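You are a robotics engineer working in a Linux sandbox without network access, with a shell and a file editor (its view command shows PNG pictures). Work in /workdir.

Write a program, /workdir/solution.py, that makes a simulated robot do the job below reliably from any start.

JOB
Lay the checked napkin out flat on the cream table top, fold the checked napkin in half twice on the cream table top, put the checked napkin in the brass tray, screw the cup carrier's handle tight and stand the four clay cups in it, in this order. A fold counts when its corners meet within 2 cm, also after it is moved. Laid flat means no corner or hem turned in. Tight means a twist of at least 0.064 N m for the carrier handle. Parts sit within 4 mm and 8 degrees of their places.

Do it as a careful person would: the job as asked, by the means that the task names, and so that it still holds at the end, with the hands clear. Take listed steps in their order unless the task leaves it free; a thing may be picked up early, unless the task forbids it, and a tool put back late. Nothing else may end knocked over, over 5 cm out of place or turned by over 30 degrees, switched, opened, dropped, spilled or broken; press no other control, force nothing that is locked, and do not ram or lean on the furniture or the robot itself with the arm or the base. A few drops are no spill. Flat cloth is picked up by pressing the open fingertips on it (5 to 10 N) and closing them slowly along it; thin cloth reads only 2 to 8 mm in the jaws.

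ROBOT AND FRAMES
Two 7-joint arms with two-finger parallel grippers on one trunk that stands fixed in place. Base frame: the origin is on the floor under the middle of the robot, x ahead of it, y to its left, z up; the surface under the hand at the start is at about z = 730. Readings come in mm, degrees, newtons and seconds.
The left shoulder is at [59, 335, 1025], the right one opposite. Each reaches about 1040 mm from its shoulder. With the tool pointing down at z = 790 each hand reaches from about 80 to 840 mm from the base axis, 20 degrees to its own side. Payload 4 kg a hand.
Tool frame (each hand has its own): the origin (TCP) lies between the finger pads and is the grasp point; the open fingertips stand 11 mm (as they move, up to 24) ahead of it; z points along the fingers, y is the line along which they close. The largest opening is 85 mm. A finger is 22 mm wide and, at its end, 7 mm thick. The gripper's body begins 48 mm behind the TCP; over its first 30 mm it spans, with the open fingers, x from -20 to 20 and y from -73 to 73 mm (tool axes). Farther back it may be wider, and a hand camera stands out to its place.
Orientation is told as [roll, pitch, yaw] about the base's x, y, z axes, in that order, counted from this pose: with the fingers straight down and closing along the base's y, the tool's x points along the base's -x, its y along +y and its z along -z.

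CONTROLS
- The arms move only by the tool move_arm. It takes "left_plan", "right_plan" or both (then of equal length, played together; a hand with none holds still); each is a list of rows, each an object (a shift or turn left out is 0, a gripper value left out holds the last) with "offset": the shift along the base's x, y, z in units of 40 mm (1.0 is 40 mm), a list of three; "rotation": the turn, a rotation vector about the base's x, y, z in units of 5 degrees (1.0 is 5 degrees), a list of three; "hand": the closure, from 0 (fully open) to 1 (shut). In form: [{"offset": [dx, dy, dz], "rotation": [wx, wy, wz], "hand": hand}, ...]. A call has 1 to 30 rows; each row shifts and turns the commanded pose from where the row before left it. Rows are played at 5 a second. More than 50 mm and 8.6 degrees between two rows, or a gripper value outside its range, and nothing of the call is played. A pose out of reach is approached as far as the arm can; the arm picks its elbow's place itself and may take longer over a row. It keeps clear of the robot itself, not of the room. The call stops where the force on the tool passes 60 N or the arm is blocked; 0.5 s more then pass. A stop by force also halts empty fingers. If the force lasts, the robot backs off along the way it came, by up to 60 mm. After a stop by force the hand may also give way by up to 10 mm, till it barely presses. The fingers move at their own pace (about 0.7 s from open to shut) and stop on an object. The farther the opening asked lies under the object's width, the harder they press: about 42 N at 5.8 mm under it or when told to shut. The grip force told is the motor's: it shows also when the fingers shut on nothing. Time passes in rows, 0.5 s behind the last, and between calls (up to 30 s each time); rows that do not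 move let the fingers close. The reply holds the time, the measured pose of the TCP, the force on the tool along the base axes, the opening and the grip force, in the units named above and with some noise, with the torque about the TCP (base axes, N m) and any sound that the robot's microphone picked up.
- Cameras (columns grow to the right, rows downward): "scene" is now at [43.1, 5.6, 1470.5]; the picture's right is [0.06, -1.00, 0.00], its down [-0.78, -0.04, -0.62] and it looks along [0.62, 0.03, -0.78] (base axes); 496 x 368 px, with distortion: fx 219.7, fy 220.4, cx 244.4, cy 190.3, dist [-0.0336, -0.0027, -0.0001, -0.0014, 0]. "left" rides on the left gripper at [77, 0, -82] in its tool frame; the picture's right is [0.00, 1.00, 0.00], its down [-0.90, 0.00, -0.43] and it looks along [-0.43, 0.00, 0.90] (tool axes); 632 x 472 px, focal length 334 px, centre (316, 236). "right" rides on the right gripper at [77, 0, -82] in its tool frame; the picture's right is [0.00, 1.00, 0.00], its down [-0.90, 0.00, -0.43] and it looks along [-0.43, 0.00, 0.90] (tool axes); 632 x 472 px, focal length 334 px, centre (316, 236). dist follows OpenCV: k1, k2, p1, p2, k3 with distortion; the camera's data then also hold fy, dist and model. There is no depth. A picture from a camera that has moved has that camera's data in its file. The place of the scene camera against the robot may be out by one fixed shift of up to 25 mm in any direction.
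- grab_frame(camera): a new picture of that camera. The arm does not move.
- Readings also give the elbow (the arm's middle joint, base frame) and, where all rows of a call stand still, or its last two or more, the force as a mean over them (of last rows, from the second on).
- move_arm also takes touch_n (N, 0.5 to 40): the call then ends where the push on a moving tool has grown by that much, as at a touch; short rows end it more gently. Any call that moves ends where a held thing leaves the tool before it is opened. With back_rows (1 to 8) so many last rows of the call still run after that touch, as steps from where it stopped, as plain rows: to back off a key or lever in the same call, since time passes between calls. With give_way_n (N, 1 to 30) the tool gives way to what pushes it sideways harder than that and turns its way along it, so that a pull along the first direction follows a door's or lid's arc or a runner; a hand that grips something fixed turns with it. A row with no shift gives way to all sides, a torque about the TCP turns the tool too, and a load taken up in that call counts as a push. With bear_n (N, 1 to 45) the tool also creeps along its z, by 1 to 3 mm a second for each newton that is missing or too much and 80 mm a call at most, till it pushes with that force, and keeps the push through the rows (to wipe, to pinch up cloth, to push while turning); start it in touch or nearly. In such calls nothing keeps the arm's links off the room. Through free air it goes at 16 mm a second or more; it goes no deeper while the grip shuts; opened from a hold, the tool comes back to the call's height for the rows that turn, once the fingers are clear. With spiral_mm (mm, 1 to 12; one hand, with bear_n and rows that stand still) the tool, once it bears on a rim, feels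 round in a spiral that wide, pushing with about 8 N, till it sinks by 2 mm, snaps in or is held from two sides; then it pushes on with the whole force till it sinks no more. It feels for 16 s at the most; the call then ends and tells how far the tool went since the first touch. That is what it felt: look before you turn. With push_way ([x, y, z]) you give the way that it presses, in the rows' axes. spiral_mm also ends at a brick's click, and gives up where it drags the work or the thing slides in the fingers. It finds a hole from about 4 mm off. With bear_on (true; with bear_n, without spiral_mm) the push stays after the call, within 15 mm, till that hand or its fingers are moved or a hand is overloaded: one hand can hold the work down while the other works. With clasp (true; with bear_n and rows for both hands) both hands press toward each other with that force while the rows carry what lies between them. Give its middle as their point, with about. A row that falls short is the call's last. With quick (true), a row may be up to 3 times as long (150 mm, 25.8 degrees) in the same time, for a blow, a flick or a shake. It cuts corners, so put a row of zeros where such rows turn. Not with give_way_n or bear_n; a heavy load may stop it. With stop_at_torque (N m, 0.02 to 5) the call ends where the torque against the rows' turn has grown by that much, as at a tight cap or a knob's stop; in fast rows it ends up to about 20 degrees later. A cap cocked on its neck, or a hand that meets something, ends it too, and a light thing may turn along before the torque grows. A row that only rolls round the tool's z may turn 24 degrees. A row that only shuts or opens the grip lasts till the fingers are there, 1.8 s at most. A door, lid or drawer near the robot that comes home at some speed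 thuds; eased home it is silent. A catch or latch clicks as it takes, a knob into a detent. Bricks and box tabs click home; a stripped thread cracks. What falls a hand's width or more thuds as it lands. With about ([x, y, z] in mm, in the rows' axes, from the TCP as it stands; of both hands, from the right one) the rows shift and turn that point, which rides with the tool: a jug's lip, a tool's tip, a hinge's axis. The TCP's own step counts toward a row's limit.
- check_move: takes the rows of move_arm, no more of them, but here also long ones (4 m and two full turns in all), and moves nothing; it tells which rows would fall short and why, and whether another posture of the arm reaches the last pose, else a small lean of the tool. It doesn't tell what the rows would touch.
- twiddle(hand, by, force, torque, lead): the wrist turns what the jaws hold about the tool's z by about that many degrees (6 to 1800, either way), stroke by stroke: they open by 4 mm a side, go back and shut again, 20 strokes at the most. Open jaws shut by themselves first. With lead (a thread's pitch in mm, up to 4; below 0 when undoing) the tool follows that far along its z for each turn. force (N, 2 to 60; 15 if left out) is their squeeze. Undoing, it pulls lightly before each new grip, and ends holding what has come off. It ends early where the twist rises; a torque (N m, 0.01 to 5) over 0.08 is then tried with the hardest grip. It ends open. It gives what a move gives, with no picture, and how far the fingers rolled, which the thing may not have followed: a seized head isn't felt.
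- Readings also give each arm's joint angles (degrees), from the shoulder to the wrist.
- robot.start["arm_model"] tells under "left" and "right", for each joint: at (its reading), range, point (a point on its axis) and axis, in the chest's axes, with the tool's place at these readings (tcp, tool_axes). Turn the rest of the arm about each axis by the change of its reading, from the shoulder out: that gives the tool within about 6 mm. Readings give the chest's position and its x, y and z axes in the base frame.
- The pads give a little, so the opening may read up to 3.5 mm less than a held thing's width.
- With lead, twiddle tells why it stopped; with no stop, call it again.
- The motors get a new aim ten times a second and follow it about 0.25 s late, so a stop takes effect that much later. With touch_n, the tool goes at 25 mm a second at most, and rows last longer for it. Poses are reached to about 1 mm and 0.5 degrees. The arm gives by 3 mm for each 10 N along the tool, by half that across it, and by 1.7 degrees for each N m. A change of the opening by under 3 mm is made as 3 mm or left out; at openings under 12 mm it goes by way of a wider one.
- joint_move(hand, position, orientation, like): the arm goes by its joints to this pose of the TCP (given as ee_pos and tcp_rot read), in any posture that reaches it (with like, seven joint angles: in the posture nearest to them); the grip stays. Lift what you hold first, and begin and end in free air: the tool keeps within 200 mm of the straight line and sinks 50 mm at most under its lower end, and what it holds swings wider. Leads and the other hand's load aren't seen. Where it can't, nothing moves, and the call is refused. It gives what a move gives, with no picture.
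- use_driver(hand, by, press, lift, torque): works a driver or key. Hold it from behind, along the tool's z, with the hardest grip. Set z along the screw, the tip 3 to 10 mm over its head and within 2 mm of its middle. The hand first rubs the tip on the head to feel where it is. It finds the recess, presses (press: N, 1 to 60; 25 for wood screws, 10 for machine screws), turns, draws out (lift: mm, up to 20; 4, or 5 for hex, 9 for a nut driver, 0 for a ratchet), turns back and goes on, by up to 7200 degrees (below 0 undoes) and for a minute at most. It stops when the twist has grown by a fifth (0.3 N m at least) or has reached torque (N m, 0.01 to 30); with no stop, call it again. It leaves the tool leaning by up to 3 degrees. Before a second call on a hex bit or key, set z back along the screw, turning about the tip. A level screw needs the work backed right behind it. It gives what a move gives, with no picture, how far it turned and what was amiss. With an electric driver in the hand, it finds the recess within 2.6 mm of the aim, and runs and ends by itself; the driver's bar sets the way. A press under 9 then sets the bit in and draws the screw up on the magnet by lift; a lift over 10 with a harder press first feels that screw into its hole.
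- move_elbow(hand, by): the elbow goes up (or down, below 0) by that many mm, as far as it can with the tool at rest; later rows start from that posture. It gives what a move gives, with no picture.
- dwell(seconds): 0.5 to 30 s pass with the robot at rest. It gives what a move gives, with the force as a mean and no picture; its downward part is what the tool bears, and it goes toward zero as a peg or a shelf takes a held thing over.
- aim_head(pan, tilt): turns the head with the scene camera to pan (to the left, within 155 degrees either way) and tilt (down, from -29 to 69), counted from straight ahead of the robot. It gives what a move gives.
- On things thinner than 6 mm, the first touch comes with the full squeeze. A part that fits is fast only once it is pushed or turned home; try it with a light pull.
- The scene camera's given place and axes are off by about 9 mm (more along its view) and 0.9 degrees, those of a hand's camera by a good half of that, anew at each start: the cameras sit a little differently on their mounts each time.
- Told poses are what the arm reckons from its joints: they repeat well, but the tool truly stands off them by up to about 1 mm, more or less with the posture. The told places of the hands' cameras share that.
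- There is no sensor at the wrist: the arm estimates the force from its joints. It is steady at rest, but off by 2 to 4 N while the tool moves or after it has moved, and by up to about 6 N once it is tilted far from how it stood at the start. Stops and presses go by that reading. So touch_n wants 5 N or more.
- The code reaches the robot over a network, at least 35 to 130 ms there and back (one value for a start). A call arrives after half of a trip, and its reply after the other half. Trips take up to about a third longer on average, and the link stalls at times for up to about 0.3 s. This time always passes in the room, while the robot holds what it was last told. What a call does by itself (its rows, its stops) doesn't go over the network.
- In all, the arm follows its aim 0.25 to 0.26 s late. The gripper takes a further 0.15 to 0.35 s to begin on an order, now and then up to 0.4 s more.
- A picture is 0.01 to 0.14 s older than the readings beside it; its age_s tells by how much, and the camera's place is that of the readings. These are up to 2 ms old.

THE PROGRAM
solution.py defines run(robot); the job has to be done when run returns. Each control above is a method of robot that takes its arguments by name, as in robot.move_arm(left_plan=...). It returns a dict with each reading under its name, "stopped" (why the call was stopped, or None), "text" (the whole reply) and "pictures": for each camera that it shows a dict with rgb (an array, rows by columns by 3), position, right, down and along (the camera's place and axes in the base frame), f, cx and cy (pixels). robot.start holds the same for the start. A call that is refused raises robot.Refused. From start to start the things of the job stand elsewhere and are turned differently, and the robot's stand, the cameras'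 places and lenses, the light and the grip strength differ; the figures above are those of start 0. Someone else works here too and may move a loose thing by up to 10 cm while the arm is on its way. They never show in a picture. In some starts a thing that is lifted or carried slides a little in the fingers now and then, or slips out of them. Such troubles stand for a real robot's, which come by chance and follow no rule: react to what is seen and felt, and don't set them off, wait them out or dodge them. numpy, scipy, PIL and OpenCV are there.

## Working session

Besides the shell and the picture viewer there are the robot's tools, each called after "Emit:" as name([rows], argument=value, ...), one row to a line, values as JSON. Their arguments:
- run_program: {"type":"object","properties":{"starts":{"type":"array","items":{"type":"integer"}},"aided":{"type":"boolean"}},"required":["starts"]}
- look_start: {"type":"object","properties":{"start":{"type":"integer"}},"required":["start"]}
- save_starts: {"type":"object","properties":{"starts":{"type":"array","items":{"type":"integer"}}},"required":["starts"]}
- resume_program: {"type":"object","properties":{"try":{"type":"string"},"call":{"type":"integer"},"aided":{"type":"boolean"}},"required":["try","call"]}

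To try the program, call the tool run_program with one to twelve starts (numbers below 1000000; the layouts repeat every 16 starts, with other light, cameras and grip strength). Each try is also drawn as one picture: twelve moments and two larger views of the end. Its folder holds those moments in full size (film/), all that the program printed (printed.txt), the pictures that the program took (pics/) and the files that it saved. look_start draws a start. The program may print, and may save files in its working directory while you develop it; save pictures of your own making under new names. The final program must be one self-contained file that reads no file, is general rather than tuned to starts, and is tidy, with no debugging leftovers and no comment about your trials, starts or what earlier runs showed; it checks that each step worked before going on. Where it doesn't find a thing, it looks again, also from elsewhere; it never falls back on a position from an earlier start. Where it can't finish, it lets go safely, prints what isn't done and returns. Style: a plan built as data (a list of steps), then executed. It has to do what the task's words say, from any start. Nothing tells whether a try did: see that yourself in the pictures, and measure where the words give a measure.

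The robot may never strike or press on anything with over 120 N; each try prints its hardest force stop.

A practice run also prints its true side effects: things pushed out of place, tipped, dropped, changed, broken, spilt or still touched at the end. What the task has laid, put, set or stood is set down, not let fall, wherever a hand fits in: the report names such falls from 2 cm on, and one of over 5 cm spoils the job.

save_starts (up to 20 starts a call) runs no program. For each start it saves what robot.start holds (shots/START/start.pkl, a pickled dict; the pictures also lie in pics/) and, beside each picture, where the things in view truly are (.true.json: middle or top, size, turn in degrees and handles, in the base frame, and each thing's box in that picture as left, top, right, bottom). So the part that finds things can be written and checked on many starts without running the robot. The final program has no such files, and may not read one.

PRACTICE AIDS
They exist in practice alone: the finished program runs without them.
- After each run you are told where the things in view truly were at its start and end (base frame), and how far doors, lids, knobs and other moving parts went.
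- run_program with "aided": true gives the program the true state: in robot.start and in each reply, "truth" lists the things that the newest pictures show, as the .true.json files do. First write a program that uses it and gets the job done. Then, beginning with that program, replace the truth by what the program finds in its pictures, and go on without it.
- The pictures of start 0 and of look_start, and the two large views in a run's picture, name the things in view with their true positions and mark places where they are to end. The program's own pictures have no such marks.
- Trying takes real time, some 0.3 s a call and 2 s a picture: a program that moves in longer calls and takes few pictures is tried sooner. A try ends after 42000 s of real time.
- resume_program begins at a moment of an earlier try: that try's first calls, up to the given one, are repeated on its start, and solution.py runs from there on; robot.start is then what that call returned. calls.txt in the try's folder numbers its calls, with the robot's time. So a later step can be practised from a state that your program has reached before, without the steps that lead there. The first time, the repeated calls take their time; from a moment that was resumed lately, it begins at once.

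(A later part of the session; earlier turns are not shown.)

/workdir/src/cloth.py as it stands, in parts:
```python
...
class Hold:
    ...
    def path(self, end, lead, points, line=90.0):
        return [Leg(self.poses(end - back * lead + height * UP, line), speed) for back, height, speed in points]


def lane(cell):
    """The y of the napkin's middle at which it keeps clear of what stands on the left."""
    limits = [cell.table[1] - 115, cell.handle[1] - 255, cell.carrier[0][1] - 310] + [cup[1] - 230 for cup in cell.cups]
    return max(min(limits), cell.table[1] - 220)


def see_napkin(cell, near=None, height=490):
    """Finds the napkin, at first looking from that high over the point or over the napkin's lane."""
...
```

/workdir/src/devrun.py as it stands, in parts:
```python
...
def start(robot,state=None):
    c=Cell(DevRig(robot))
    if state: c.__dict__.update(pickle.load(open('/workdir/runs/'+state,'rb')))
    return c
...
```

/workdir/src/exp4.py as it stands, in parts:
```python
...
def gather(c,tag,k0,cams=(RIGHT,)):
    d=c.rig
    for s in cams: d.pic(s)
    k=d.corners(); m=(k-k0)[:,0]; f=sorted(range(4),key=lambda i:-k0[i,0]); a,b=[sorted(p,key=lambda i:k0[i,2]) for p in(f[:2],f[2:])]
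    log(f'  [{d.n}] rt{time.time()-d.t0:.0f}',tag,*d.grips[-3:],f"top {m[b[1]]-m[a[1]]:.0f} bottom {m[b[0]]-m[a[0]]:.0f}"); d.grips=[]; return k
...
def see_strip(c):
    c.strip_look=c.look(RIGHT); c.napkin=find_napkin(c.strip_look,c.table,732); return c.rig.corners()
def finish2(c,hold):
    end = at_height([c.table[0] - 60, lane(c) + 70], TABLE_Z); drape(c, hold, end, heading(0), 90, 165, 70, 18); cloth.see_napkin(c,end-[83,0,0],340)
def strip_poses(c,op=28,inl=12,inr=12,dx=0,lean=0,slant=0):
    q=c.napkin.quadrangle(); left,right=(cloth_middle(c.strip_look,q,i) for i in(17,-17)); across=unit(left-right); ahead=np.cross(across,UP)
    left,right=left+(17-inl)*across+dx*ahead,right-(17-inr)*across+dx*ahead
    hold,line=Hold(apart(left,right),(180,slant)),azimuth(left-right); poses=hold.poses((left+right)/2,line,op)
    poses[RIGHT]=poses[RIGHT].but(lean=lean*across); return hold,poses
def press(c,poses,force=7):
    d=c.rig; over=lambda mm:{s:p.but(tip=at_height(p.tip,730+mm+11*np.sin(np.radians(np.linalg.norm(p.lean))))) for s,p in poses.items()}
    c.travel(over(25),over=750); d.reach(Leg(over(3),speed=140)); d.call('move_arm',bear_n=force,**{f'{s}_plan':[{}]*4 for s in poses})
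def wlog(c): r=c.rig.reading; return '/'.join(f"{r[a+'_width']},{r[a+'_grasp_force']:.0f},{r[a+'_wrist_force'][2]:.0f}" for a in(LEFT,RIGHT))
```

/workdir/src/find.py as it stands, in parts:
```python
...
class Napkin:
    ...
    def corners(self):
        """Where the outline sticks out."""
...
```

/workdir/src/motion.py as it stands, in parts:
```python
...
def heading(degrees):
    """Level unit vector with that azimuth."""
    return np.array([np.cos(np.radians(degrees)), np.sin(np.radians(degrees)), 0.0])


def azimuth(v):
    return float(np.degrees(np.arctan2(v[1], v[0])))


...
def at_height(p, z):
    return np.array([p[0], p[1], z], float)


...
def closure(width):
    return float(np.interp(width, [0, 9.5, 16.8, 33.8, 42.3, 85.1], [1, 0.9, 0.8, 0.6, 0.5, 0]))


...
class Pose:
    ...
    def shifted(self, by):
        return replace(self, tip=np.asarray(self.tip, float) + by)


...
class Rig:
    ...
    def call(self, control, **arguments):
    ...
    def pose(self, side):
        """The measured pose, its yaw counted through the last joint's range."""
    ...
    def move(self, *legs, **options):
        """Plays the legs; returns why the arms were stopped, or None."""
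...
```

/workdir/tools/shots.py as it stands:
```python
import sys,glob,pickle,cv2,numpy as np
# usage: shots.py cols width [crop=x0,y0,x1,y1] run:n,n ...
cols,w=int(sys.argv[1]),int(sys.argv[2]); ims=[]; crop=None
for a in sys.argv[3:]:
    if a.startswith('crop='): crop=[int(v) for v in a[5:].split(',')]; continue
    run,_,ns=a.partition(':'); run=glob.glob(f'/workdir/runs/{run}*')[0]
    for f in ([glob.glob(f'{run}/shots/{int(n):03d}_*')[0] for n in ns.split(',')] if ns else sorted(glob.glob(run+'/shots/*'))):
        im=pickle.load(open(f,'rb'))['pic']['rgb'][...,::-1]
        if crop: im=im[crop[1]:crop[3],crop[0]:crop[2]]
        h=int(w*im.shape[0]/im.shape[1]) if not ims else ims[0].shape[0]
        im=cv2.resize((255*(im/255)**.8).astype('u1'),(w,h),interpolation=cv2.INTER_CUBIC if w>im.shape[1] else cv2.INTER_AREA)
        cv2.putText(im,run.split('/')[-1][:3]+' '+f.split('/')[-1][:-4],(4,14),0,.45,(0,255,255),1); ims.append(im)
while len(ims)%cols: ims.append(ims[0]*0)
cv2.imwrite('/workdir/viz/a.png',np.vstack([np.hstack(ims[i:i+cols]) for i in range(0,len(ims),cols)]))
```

View /workdir/viz/a.png

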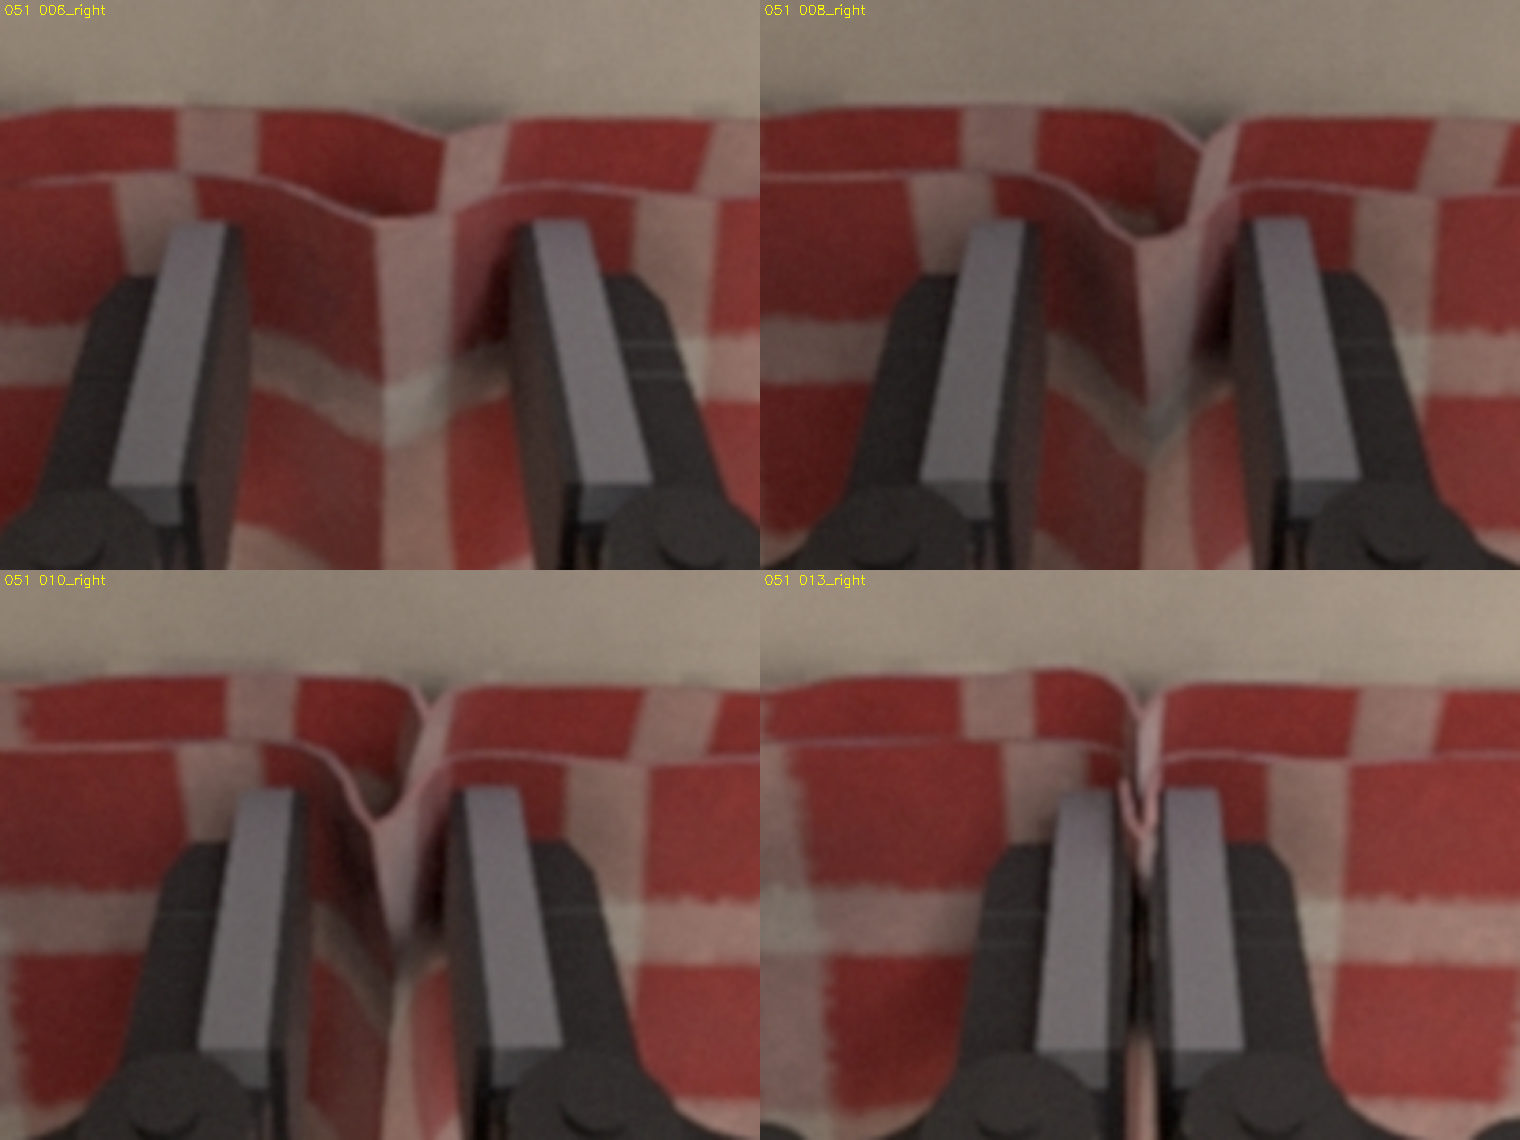

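```bash
cd /workdir
cat >> src/exp4.py <<'E'
def standing(c,poses,k,to=13,lift=4.,pics=True):
    d=c.rig; z=lambda:'/'.join(f'{d.pose(s).tip[2]:.1f}' for s in poses)
    d.call('move_arm',**{f'{s}_plan':[{'hand':closure(to)}] for s in poses}); gather(c,wlog(c)+' z'+z(),k,(RIGHT,) if pics else ())
    d.move(Leg({s:d.pose(s).shifted(lift*UP) for s in poses})); gather(c,wlog(c)+' z'+z(),k,())
    d.call('move_arm',**{f'{s}_plan':[{'hand':1.}] for s in poses}); gather(c,'shut z'+z(),k,(RIGHT,) if pics else ())
E
cat > solution.py <<'E'
import sys; sys.path.insert(0,'/workdir/src')
from exp4 import *
def run(robot):
    c=start(robot,'041_start16/states/056.pkl'); k=see_strip(c); d=c.rig
    hold,poses=strip_poses(c,42,13,16); press(c,poses); standing(c,poses,k,13,3.5)
    finish2(c,hold)
E
```

```text
(no output)
```

Emit:
resume_program(try="041_start16", call=56, aided=true)

```text
start 16: the program ran to its end; ended at 177 s after 13 calls; force stops 0; side effects: none; picture: runs/052_start16/film.png
truly, at the start (base frame, mm): checked napkin middle [735.0, -15.0, 744.0], its own corners [[762.0, 96.0, 731.0], [695.0, 3.0, 730.0], [736.0, -142.0, 731.0], [808.0, 0.0, 731.0]], 18% lying open; cream table top top [720.0, 10.0, 730.0], turned -90.0 degrees; tea tray top [664.0, -310.0, 734.0], turned -96.0 degrees; cup carrier middle [507.0, 379.0, 753.0], turned -86.0 degrees; clay tea cup middle [649.0, 368.0, 762.0], turned -130.0 degrees; clay tea cup middle [615.0, 230.0, 762.0], turned 62.0 degrees; clay tea cup middle [718.0, 151.0, 762.0], turned 53.0 degrees; clay tea cup middle [741.0, 395.0, 762.0], turned -174.0 degrees; carrier handle middle [739.0, 288.0, 793.0], turned -99.0 degrees; brass tray middle [664.0, -310.0, 741.0], turned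 -96.0 degrees; carrier leaflet middle [921.0, 254.0, 863.0], turned -89.0 degrees
truly, at the end (base frame, mm): checked napkin middle [590.0, -34.0, 734.0], its own corners [[521.0, -121.0, 731.0], [503.0, -109.0, 731.0], [502.0, -113.0, 735.0], [509.0, -111.0, 741.0]], 26% lying open; cream table top top [720.0, 10.0, 730.0], turned -90.0 degrees; tea tray top [904.0, -336.0, 734.0], turned -90.0 degrees; cup carrier middle [507.0, 379.0, 753.0], turned -86.0 degrees; clay tea cup middle [649.0, 368.0, 762.0], turned -130.0 degrees; clay tea cup middle [615.0, 230.0, 762.0], turned 62.0 degrees; clay tea cup middle [774.0, 179.0, 762.0], turned 54.0 degrees; clay tea cup middle [741.0, 395.0, 762.0], turned -174.0 degrees; carrier handle middle [739.0, 288.0, 793.0], turned -99.0 degrees; carrier leaflet middle [921.0, 254.0, 863.0], turned -89.0 degrees
  [6] rt83 10.8,1,10/11.2,1,12 z732.0/732.3 top 33 bottom 27
  [7] rt100 10.8,0,6/10.8,0,5 z732.1/732.4 top 33 bottom 27
  [9] rt264 shut z731.9/732.1 64.5:2.8,17,6/2.8,10,6 top 35 bottom 27
[13] nap 0.26 s[173,165,170,167] b[5,2,1,1] | GAP 22 [[0,12,-8,1],[1,-6,4,1],[2,-7,0,5],[3,0,2,11]]
```

```bash
cd /workdir; ls runs/052_start16/film runs/052_start16/shots; python3 tools/shots.py 3 620 crop=116,60,516,360 052_start16:6,9,13 051_start16:17 030_start5:17 029_start5:17
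```

```text
runs/052_start16/film:
00_149s.png
01_149s.png
02_158s.png
03_158s.png
04_158s.png
05_167s.png
06_167s.png
07_177s.png
08_177s.png
09_177s.png
10_177s.png
11_177s.png

runs/052_start16/shots:
001_right.pkl
006_right.pkl
009_right.pkl
013_right.pkl
```

View /workdir/viz/a.png

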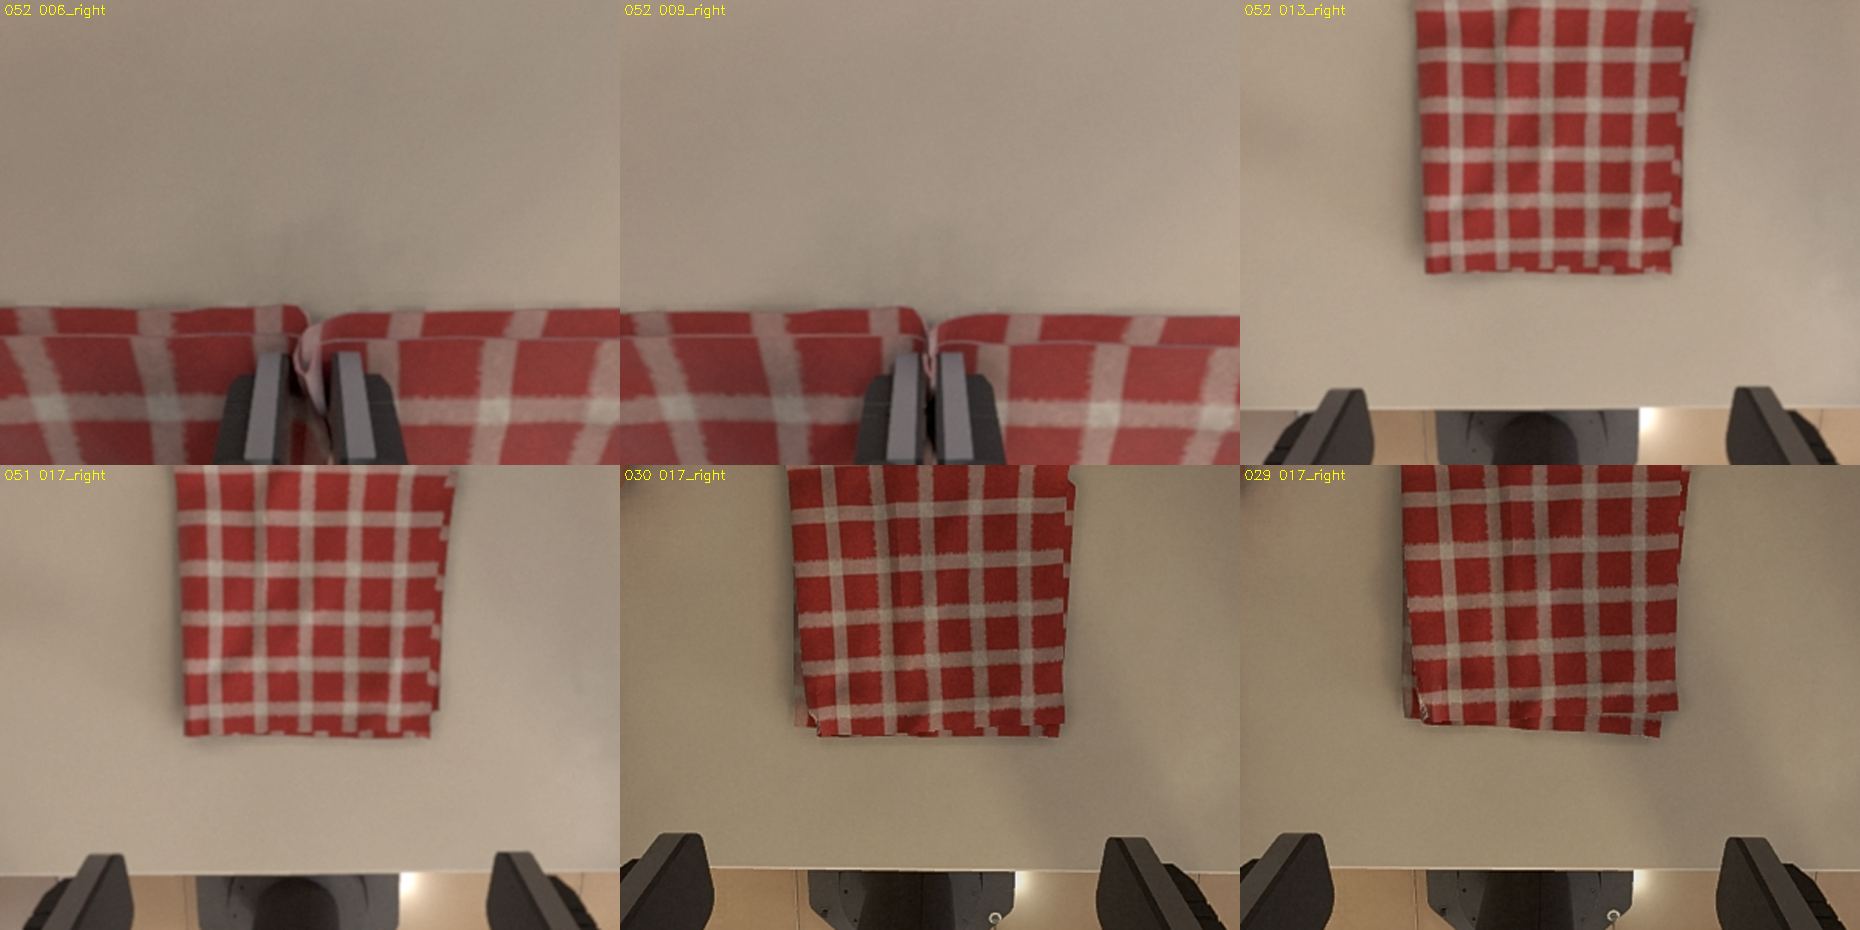

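View /workdir/runs/052_start16/film.png

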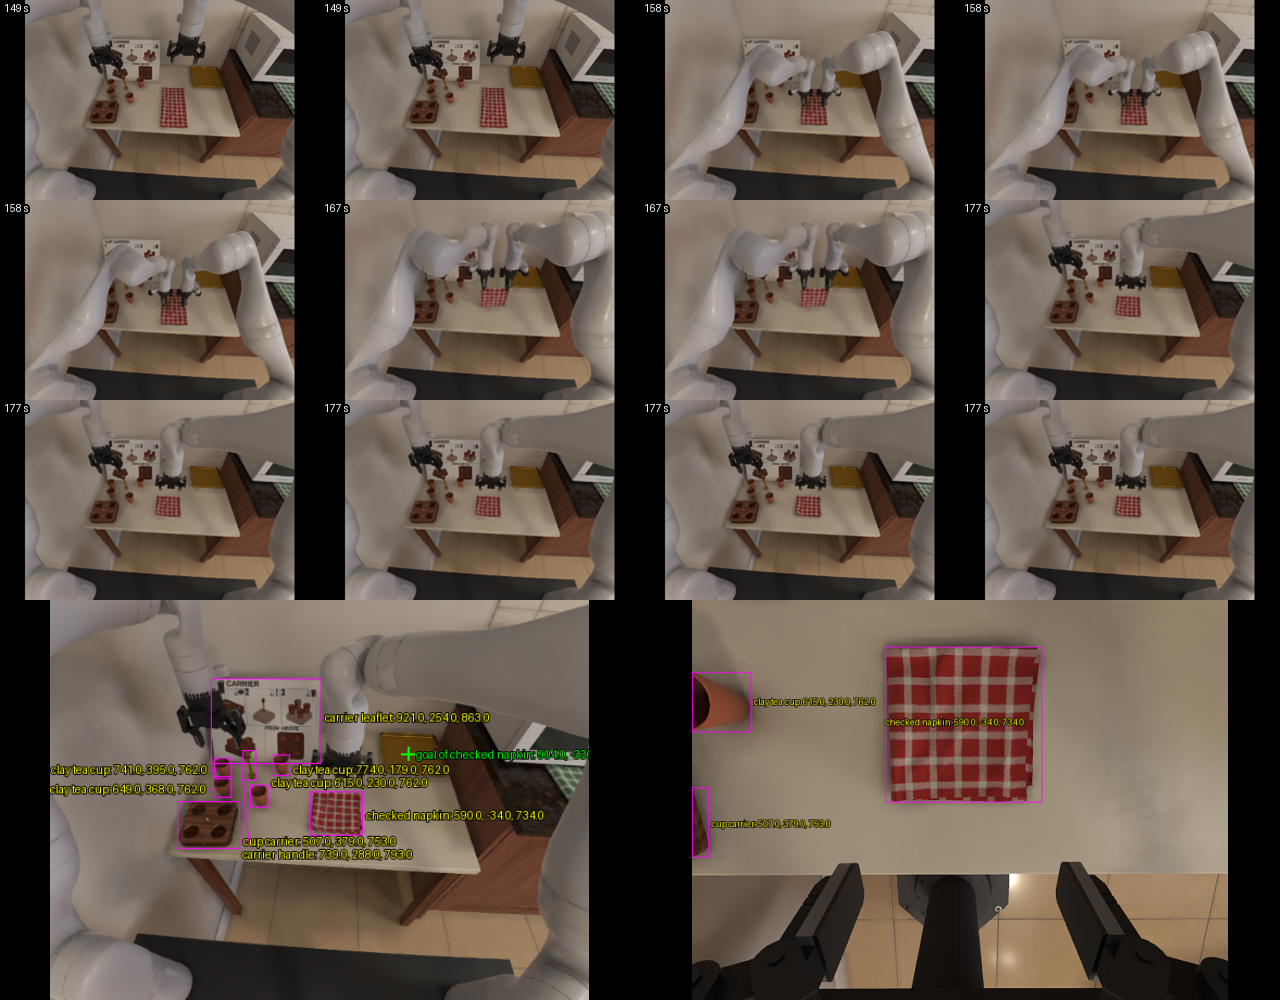

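```bash
cd /workdir; cat >> src/exp4.py <<'E'
def stage(c,tag):
    d=c.rig; m=(d.pose(LEFT).tip+d.pose(RIGHT).tip)/2; k=d.corners()-[m[0],m[1],730]
    log(f'  [{d.n}] rt{time.time()-d.t0:.0f}',tag,f'z{m[2]-730:.0f}',wlog(c),r0(k[c.order]))
def set_order(c,k):
    f=sorted(range(4),key=lambda i:-k[i,0]); a,b=[sorted(p,key=lambda i:k[i,2]) for p in(f[:2],f[2:])]; c.order=[a[1],a[0],b[0],b[1]]
def drape_logged(c,hold,hang=165,drag=70,nudge=18,pics=False):
    d=c.rig; end=at_height([c.table[0]-60,lane(c)+70],TABLE_Z); lead=heading(0); l,r=d.pose(LEFT).tip,d.pose(RIGHT).tip; stage(c,'pinched')
    d.move(Leg(hold.poses(at_height((l+r)/2,TABLE_Z+160),azimuth(l-r)),speed=200)); stage(c,'lift')
    pts=[(hang+drag,hang+30,240),(hang+drag,hang,100),(0.75*hang,0.72*hang,200),(45,30,200),(0,7,110)]
    d.move(*hold.path(end,lead,pts[:2])); stage(c,'hang')
    if pics: d.pic(RIGHT); d.pic(LEFT)
    d.move(*hold.path(end,lead,pts[2:3])); stage(c,'third')
    if pics: d.pic(RIGHT)
    d.move(*hold.path(end,lead,pts[3:])); stage(c,'laid')
    d.move(Leg(hold.poses(end+7*UP,90,22),rows=2),Leg(hold.poses(end+7*UP,90),rows=2),*hold.path(end,lead,[(-nudge,8,50),(-nudge-3,60,240)]))
    cloth.see_napkin(c,end-[83,0,0],340)
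E
cat > solution.py <<'E'
import sys; sys.path.insert(0,'/workdir/src')
from exp4 import *
def run(robot):
    c=start(robot,'041_start16/states/056.pkl'); k=see_strip(c); d=c.rig; set_order(c,k)
    hold,poses=strip_poses(c,38,13,16); press(c,poses); stage(c,'pressed'); standing(c,poses,k,15,8,False); d.pic(RIGHT)
    drape_logged(c,hold,pics=True)
E
```

```text
(no output)
```

Emit:
resume_program(try="041_start16", call=56, aided=true)

```text
start 16: the program ran to its end; ended at 179 s after 18 calls; force stops 0; side effects: none; picture: runs/053_start16/film.png
truly, at the start (base frame, mm): checked napkin middle [735.0, -15.0, 744.0], its own corners [[762.0, 96.0, 731.0], [695.0, 3.0, 730.0], [736.0, -142.0, 731.0], [808.0, 0.0, 731.0]], 18% lying open; cream table top top [720.0, 10.0, 730.0], turned -90.0 degrees; tea tray top [664.0, -310.0, 734.0], turned -96.0 degrees; cup carrier middle [507.0, 379.0, 753.0], turned -86.0 degrees; clay tea cup middle [649.0, 368.0, 762.0], turned -130.0 degrees; clay tea cup middle [615.0, 230.0, 762.0], turned 62.0 degrees; clay tea cup middle [718.0, 151.0, 762.0], turned 53.0 degrees; clay tea cup middle [741.0, 395.0, 762.0], turned -174.0 degrees; carrier handle middle [739.0, 288.0, 793.0], turned -99.0 degrees; brass tray middle [664.0, -310.0, 741.0], turned -96.0 degrees; carrier leaflet middle [921.0, 254.0, 863.0], turned -89.0 degrees
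truly, at the end (base frame, mm): checked napkin middle [590.0, -35.0, 734.0], its own corners [[523.0, -123.0, 731.0], [504.0, -111.0, 731.0], [501.0, -114.0, 735.0], [509.0, -112.0, 741.0]], 26% lying open; cream table top top [720.0, 10.0, 730.0], turned -90.0 degrees; tea tray top [904.0, -336.0, 734.0], turned -90.0 degrees; cup carrier middle [507.0, 379.0, 753.0], turned -86.0 degrees; clay tea cup middle [649.0, 368.0, 762.0], turned -130.0 degrees; clay tea cup middle [615.0, 230.0, 762.0], turned 62.0 degrees; clay tea cup middle [774.0, 179.0, 762.0], turned 54.0 degrees; clay tea cup middle [741.0, 395.0, 762.0], turned -174.0 degrees; carrier handle middle [739.0, 288.0, 793.0], turned -99.0 degrees; carrier leaflet middle [921.0, 254.0, 863.0], turned -89.0 degrees
  [4] rt30 pressed z1 38.4,2,7/38.4,0,8 [[169,-75,12],[161,-84,5],[-169,-90,4],[-163,-83,8]]
  [5] rt59 12.1,1,9/13.6,2,9 z732.1/732.2 top 25 bottom 23
  [6] rt80 12.1,0,0/13.3,0,-0 z734.1/734.0 top 27 bottom 24
  [7] rt160 shut z734.1/734.0 63.7:3.1,5,0/1.9,39,0 top 32 bottom 25
  [8] rt162 pinched z4 3.1,5,0/1.9,39,0 [[154,-76,13],[151,-81,4],[-154,-85,4],[-146,-81,8]]
  [9] rt192 lift z159 3.1,6,-0/1.9,38,1 [[20,-84,9],[12,-76,1],[-7,-80,1],[-10,-80,11]]
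  [10] rt227 hang z166 3.1,5,0/1.9,39,1 [[20,-85,16],[14,-76,7],[-3,-81,6],[-7,-80,17]]
  [13] rt258 third z119 3.1,6,2/1.9,39,2 [[-45,-90,1],[-65,-80,1],[-72,-84,5],[-67,-81,11]]
  [15] rt289 laid z7 3.1,6,1/1.9,39,1 [[-136,-90,1],[-155,-77,1],[-158,-81,5],[-150,-79,11]]
[18] nap 0.26 s[174,165,170,169] b[6,3,1,1] | GAP 24 [[0,14,-8,1],[1,-5,4,1],[2,-8,1,5],[3,0,3,11]]
```

```bash
cd /workdir; ls runs/053_start16/shots; python3 tools/shots.py 2 800 crop=116,130,516,430 053_start16:8,11,12,14
```

```text
001_right.pkl
008_right.pkl
011_right.pkl
012_left.pkl
014_right.pkl
018_right.pkl
```

View /workdir/viz/a.png

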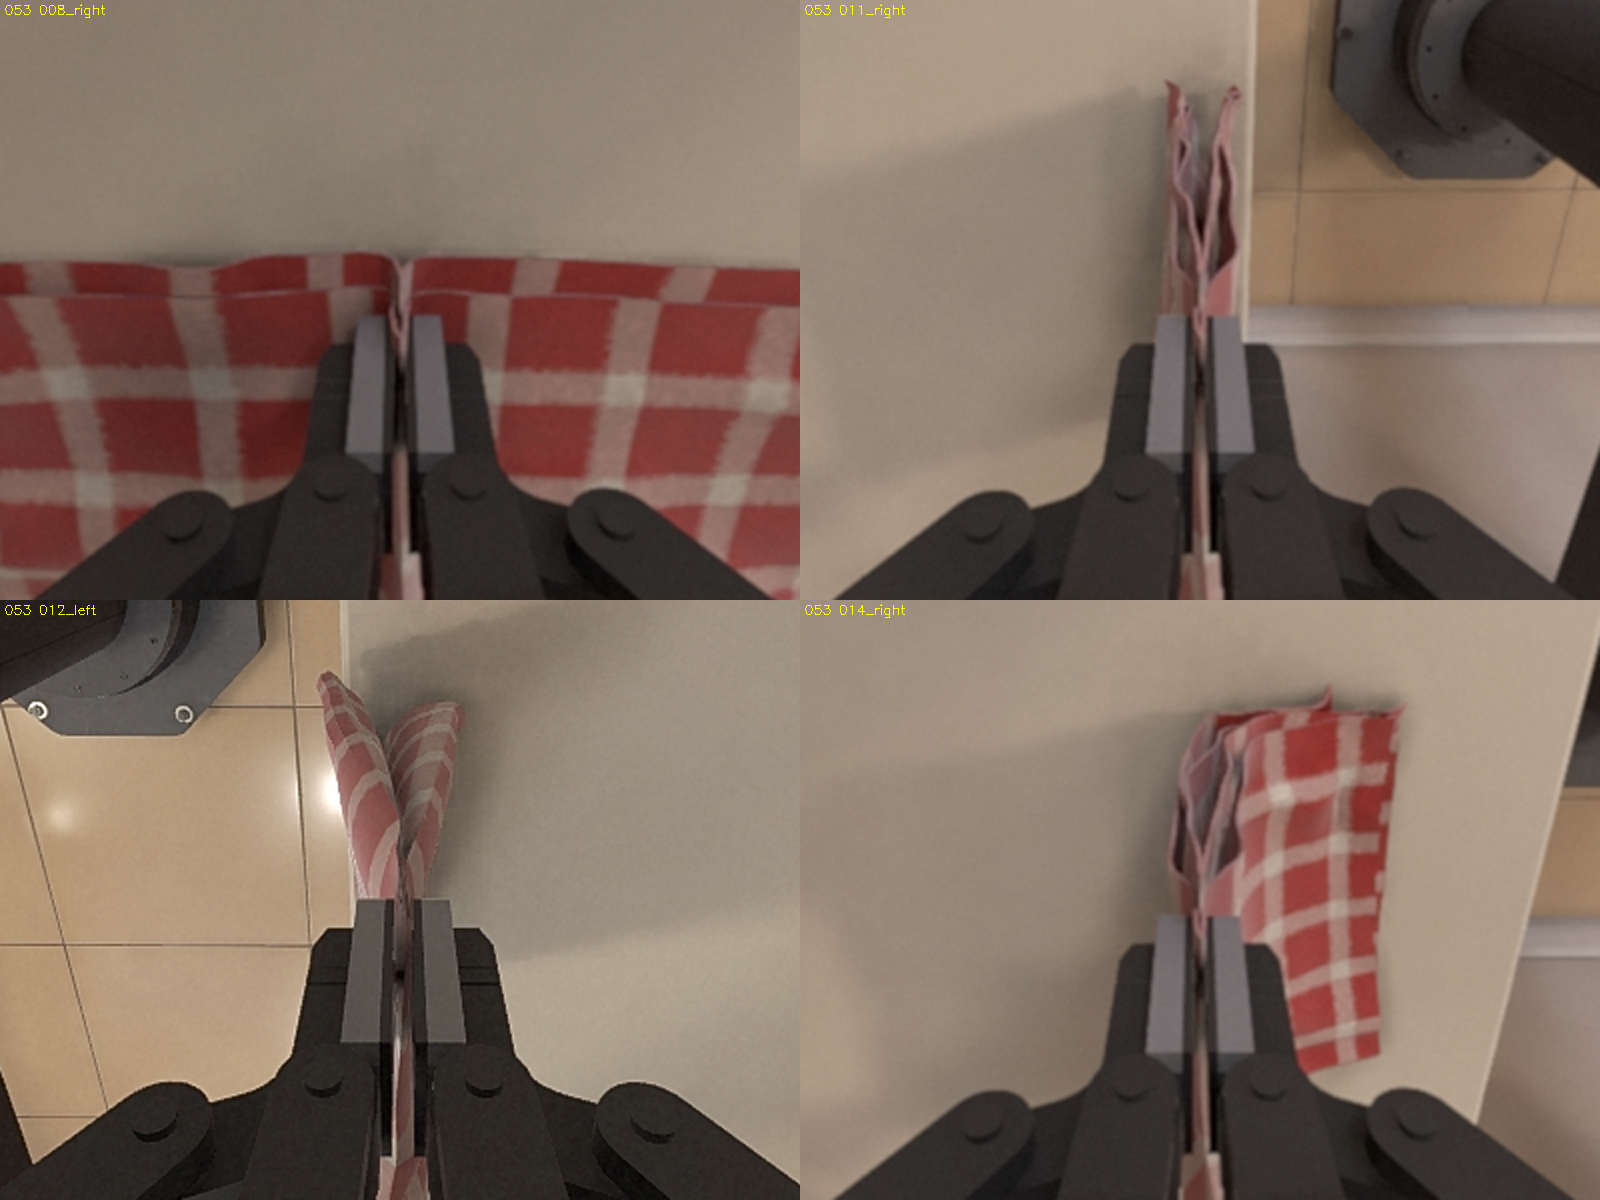

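```bash
cd /workdir
cat > solution.py <<'E'
import sys; sys.path.insert(0,'/workdir/src')
from exp4 import *
def run(robot):
    c=start(robot,'041_start16/states/056.pkl'); k=see_strip(c); d=c.rig; set_order(c,k)
    hold,poses=strip_poses(c,40,13,16); press(c,poses)
    d.call('move_arm',left_plan=[{'hand':1.}],right_plan=[{'hand':closure(8)}]); gather(c,wlog(c),k,(RIGHT,))
    drape_logged(c,hold,pics=True)
E
```

```text
(no output)
```

Emit:
resume_program(try="041_start16", call=56, aided=true)

```text
start 16: the program ran to its end; ended at 175 s after 16 calls; force stops 0; side effects: none; picture: runs/054_start16/film.png
truly, at the start (base frame, mm): checked napkin middle [735.0, -15.0, 744.0], its own corners [[762.0, 96.0, 731.0], [695.0, 3.0, 730.0], [736.0, -142.0, 731.0], [808.0, 0.0, 731.0]], 18% lying open; cream table top top [720.0, 10.0, 730.0], turned -90.0 degrees; tea tray top [664.0, -310.0, 734.0], turned -96.0 degrees; cup carrier middle [507.0, 379.0, 753.0], turned -86.0 degrees; clay tea cup middle [649.0, 368.0, 762.0], turned -130.0 degrees; clay tea cup middle [615.0, 230.0, 762.0], turned 62.0 degrees; clay tea cup middle [718.0, 151.0, 762.0], turned 53.0 degrees; clay tea cup middle [741.0, 395.0, 762.0], turned -174.0 degrees; carrier handle middle [739.0, 288.0, 793.0], turned -99.0 degrees; brass tray middle [664.0, -310.0, 741.0], turned -96.0 degrees; carrier leaflet middle [921.0, 254.0, 863.0], turned -89.0 degrees
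truly, at the end (base frame, mm): checked napkin middle [572.0, 5.0, 738.0], its own corners [[467.0, -28.0, 730.0], [464.0, -29.0, 736.0], [465.0, -45.0, 734.0], [473.0, -55.0, 740.0]], 21% lying open; cream table top top [720.0, 10.0, 730.0], turned -90.0 degrees; tea tray top [904.0, -336.0, 734.0], turned -90.0 degrees; cup carrier middle [507.0, 379.0, 753.0], turned -86.0 degrees; clay tea cup middle [649.0, 368.0, 762.0], turned -130.0 degrees; clay tea cup middle [615.0, 230.0, 762.0], turned 62.0 degrees; clay tea cup middle [774.0, 179.0, 762.0], turned 54.0 degrees; clay tea cup middle [741.0, 395.0, 762.0], turned -174.0 degrees; carrier handle middle [739.0, 288.0, 793.0], turned -99.0 degrees; carrier leaflet middle [921.0, 254.0, 863.0], turned -89.0 degrees
  [6] rt160 2.8,11,8/5.9,1,10 60.9:2.8,11,8/5.9,1,10 top 33 bottom 26
  [6] rt160 pinched z2 2.8,11,8/5.9,1,10 [[152,-75,12],[150,-80,5],[-154,-87,4],[-147,-81,8]]
  [7] rt191 lift z155 2.8,12,1/7.1,0,0 [[37,-12,10],[32,-16,2],[-64,-15,6],[-58,-12,9]]
  [8] rt217 hang z165 2.8,12,3/7.1,0,2 [[-17,25,5],[-44,6,-25],[-43,-13,-25],[-41,-19,-17]]
  [11] rt241 third z119 2.8,12,0/7.1,0,2 [[-125,30,1],[-148,11,-10],[-150,-6,-7],[-142,-17,-1]]
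  [13] rt268 laid z7 2.8,12,1/7.1,0,0 [[-191,5,0],[-193,4,6],[-193,-12,4],[-185,-22,10]]
[16] nap 0.21 s[160,123,190,185] b[24,10,23,8] | GAP 29 [[0,0,11,0],[2,-2,-6,4],[1,-3,10,6],[3,6,-16,10]]
```

```bash
cd /workdir; cat src/sight.py; sed -n 1,433p src/find.py | grep -n "^def \|^class " ; grep -n "def cloth_middle" -A42 src/find.py
```

```text
import cv2
import numpy as np
from scipy.ndimage import gaussian_filter1d, minimum_filter1d
from scipy.optimize import least_squares
from scipy.spatial.transform import Rotation

from motion import *

# --- Cameras ---


class View:
    """A picture with its camera; `mount` corrects the told place (shift and turn, camera axes)."""

    def __init__(self, picture, mount=np.zeros(6)):
        self.picture = picture
        self.rgb = np.asarray(picture["rgb"], np.float32)
        told = np.array([picture["right"], picture["down"], picture["along"]], float).T
        told = Rotation.from_matrix(told).as_matrix()
        self.position = np.array(picture["position"], float) + told @ mount[:3]
        self.axes = told @ Rotation.from_rotvec(mount[3:], degrees=True).as_matrix()
        self.focal = np.array([picture["f"], picture.get("fy", picture["f"])])
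        self.centre = np.array([picture["cx"], picture["cy"]]) - 0.5
        self.lens = picture.get("dist")

    def project(self, points):
        local = (np.asarray(points, float) - self.position) @ self.axes
        flat = local[..., :2] / np.maximum(local[..., 2:], 1e-3)
        if self.lens is not None:
            spread = np.minimum((flat ** 2).sum(-1, keepdims=True), 4)
            flat = flat * (1 + self.lens[0] * spread + self.lens[1] * spread ** 2)
        return flat * self.focal + self.centre


def sample(image, pixels, outside=np.nan):
    """The image's values at the pixels (..., 2)."""
    grid = np.asarray(pixels, np.float32).reshape(-1, pixels.shape[-2], 2)
    values = cv2.remap(image, grid, None, cv2.INTER_LINEAR, borderValue=(outside,) * 4)
    return values.reshape(pixels.shape[:-1] + image.shape[2:])


def edge_steps(image, pixels, normals, reach):
    """How far along each normal the image rises most steeply, and how steeply."""
    steps = np.arange(-reach - 1, reach + 1.1, 0.5)
    profile = sample(image, pixels[:, None] + steps[:, None] * normals[:, None])
    rise = np.nan_to_num(profile[:, 4:] - profile[:, :-4])
    best = np.clip(rise.argmax(1), 1, rise.shape[1] - 2)
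    before, peak, after = (rise[np.arange(len(best)), best + k] for k in (-1, 0, 1))
    fine = np.clip((after - before) / np.maximum(4 * peak - 2 * before - 2 * after, 1e-6), -1, 1)
    return steps[2:-2][best] + 0.5 * fine, peak


def fit_edges(image, outline, guess, spread, contrast, reaches=(6, 3, 2)):
    """Fits parameters so that the outline lies on the image's edges. outline(parameters) gives
    the pixels and their normals toward the higher side; spread is how far each parameter may
    stray. Returns the parameters and the share of the outline that lies on an edge."""
    fitted = np.array(guess, float)
    for reach in reaches:
        pixels, normals = outline(fitted)
        steps, rises = edge_steps(image, pixels, normals, reach)
        weights = np.clip(rises / contrast, 0, 1) ** 2
        found = pixels + steps[:, None] * normals

        def misses(parameters):
            return ((outline(parameters)[0] - found) * normals).sum(1)

        fitted = least_squares(lambda p: np.r_[weights * misses(p), (p - guess) / spread * 0.3],
                               fitted, loss="cauchy", f_scale=reach / 4, x_scale=spread, max_nfev=12).x
    return fitted, float(np.mean((np.abs(misses(fitted)) < 1.2) & (weights > 0.5)))


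def edge_pixels(view, points, along, higher):
    """Pixels of edge points, and their normals toward the side that `higher` points to."""
    pixels = view.project(points)
    tangents = view.project(points + along) - pixels
    normals = tangents[:, ::-1] * [1, -1] / np.linalg.norm(tangents, axis=1, keepdims=True)
    sides = np.sign(((view.project(points + higher) - pixels) * normals).sum(1, keepdims=True))
    return pixels, normals * sides


def open_finger_edges():
    """Points on the edges of the fully opened fingers (tool axes), with the edges' directions
    and the directions toward their brighter sides."""
    edges = [((10.9, 43.8, -22), (10.9, 43.8, 5), (0, 1, 0), 12),
             ((10.9, 49.1, -22), (10.9, 49.1, 2), (0, -1, 0), 12),
             ((10.9, 44.8, -25.8), (10.9, 48.1, -25.8), (0, 0, 1), 6),
             ((-10.85, 42.5, -16), (-10.85, 42.5, 6), (-1, 0, 0), 12),
             ((6, 42.5, 11.45), (-6, 42.5, 11.45), (0, 0, 1), 8),
             ((8, 42.5, -25.7), (-8, 42.5, -25.7), (0, 0, 1), 8)]
    rows = [np.array([point, unit(np.subtract(end, start)), brighter]) * [1, finger, 1]
            for finger in (1, -1) for start, end, brighter, count in edges
            for point in np.linspace(start, end, count)]
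    return np.array(rows).transpose(1, 0, 2)


def brightness(view):
    return np.log(cv2.GaussianBlur(view.rgb.mean(2), (0, 0), 0.8) + 8)


def find_mount(picture, pose):
    """How a hand camera truly sits, from where it sees its open fingers; None if unsure."""
    points, along, brighter = open_finger_edges() @ pose.axes().T
    points += pose.tcp()
    view = View(picture)
    image = brightness(view)
    normals = 3 * edge_pixels(view, points, along, brighter)[1]
    shifts = np.mgrid[-14:15, -14:15, -24:25:2].reshape(3, -1).T
    pixels = view.project(points - (shifts @ view.axes.T)[:, None])
    rises = np.nan_to_num(sample(image, pixels + normals) - sample(image, pixels - normals))
    guess = np.r_[shifts[np.clip(rises, -0.25, 0.25).sum(1).argmax()], 0, 0, 0]
    mount, share = fit_edges(image, lambda m: edge_pixels(View(picture, m), points, along, brighter),
                             guess, np.array([3, 3, 6, 0.4, 0.4, 0.4]), 0.15, (5, 3, 2))
    return mount if share > 0.75 else None
18:class Look(View):
43:def disc(radius):
47:def circle(count):
51:class Ground:
73:def largest_outline(mask):
78:def edge_score(look, image, points, higher, contrast, worst=-1):
84:def fit_place(look, image, outline, guess, contrast):
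94:def find_table(look):
113:def find_tray(look, table):
127:def carrier_outline(place):
141:def find_carrier(look, table):
159:def follow_carrier(look, carrier):
165:def cup_score(look, feet, step=2.2, contrast=0.5):
177:def hole_filled(look, hole):
185:def follow_cup(look, foot):
193:def find_cups(look, table, lift=0.0):
207:def handle_outline(look, foot):
222:def find_handle(look, table):
242:def shows_foot(look, foot):
247:def shows_table(look, point, radius):
253:def find_lying(look, table, shape, known):
280:class Corner:
287:class Napkin:
355:def rectangle(middle, yaw, length, width):
361:def side_lengths(corners):
365:def to_stripe(look, point, way):
376:def wider_margin(look, corners):
387:def lies_crosswise(look, corners):
392:def cloth_middle(look, corners, inset):
401:def has_moved(colour, before, now, place):
409:def find_napkin(look, table, z=TABLE_Z + 1):
424:def pair_score(first, second):
392:def cloth_middle(look, corners, inset):
393-    """Where the cloth is halved between its near and far edge, that far inside its left edge
394-    (or its right one, below 0). Counting by the stripes leaves wrinkles out of account."""
395-    near, far = corners[[3, 2]] if inset > 0 else corners[:2]
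396-    way, beyond = unit(far - near), wider_margin(look, corners) * STRIPE_OFF_MIDDLE
397-    middle = (near + far) / 2 - inset * np.cross(UP, way)
398-    return middle + to_stripe(look, middle - beyond * way, way) * way
399-
400-
401-def has_moved(colour, before, now, place):
402-    """Whether, near the place, one look shows that colour where the other shows the bare table."""
403-    ground = Ground(place, 130, place[2])
404-    there = [ground.draw(look, getattr(look, colour)) > 0.7 for look in (before, now)]
405-    bare = [cv2.erode(np.uint8(ground.draw(look, look.seen * (look.tinted < 0.2)) > 0.5), disc(11)) for look in (before, now)]
406-    return (there[0] * bare[1]).sum() + (there[1] * bare[0]).sum() > 250
407-
408-
409-def find_napkin(look, table, z=TABLE_Z + 1):
410-    """The napkin, if all of it is in the picture."""
411-    ground = Ground(table, TABLE_HALF.astype(int) + 30, z)
412-    red = ground.draw(look, look.red)
413-    checks = cv2.morphologyEx(np.uint8((red > 0.6) & ground.within(table, 5)), cv2.MORPH_OPEN, disc(1))
414-    stripes = np.uint8((red > 0.13) & (ground.draw(look, look.tinted) < 0.5)) & cv2.dilate(checks, disc(11))
415-    stripes = cv2.morphologyEx(stripes, cv2.MORPH_OPEN, disc(2))
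416-    outline = largest_outline(cv2.morphologyEx(checks | stripes, cv2.MORPH_CLOSE, disc(8)))
417-    if outline is None or cv2.contourArea(outline) < 0.05 * NAPKIN_SIDE ** 2:
418-        return None
419-    napkin = Napkin(ground, red, outline)
420-    napkin.whole = not (cv2.dilate(napkin.mask, disc(4)) & (ground.draw(look, look.seen) < 0.5)).any()
421-    return napkin
422-
423-
424-def pair_score(first, second):
425-    """How much two corners of the outline look like the two ends of one hem."""
426-    length, way = apart(first.tip, second.tip), unit(second.tip - first.tip)
427-    score = 3 * min(length / NAPKIN_SIDE, 1) - max(length - NAPKIN_SIDE - 12, 0) / 15
428-    slants = [wrap(azimuth(first.inward) - azimuth(way)), wrap(azimuth(-way) - azimuth(second.inward))]
429-    side = np.sign(sum(slants))
430-    for corner, slant in zip((first, second), slants):
431-        score += 0.5 * corner.square - max(corner.angle - 95, 0) / 30 - max(75 - corner.angle, 0) / 100
432-        score -= min(abs(side * slant - corner.angle / 2) / 30, 1.5)
433-    return score
```

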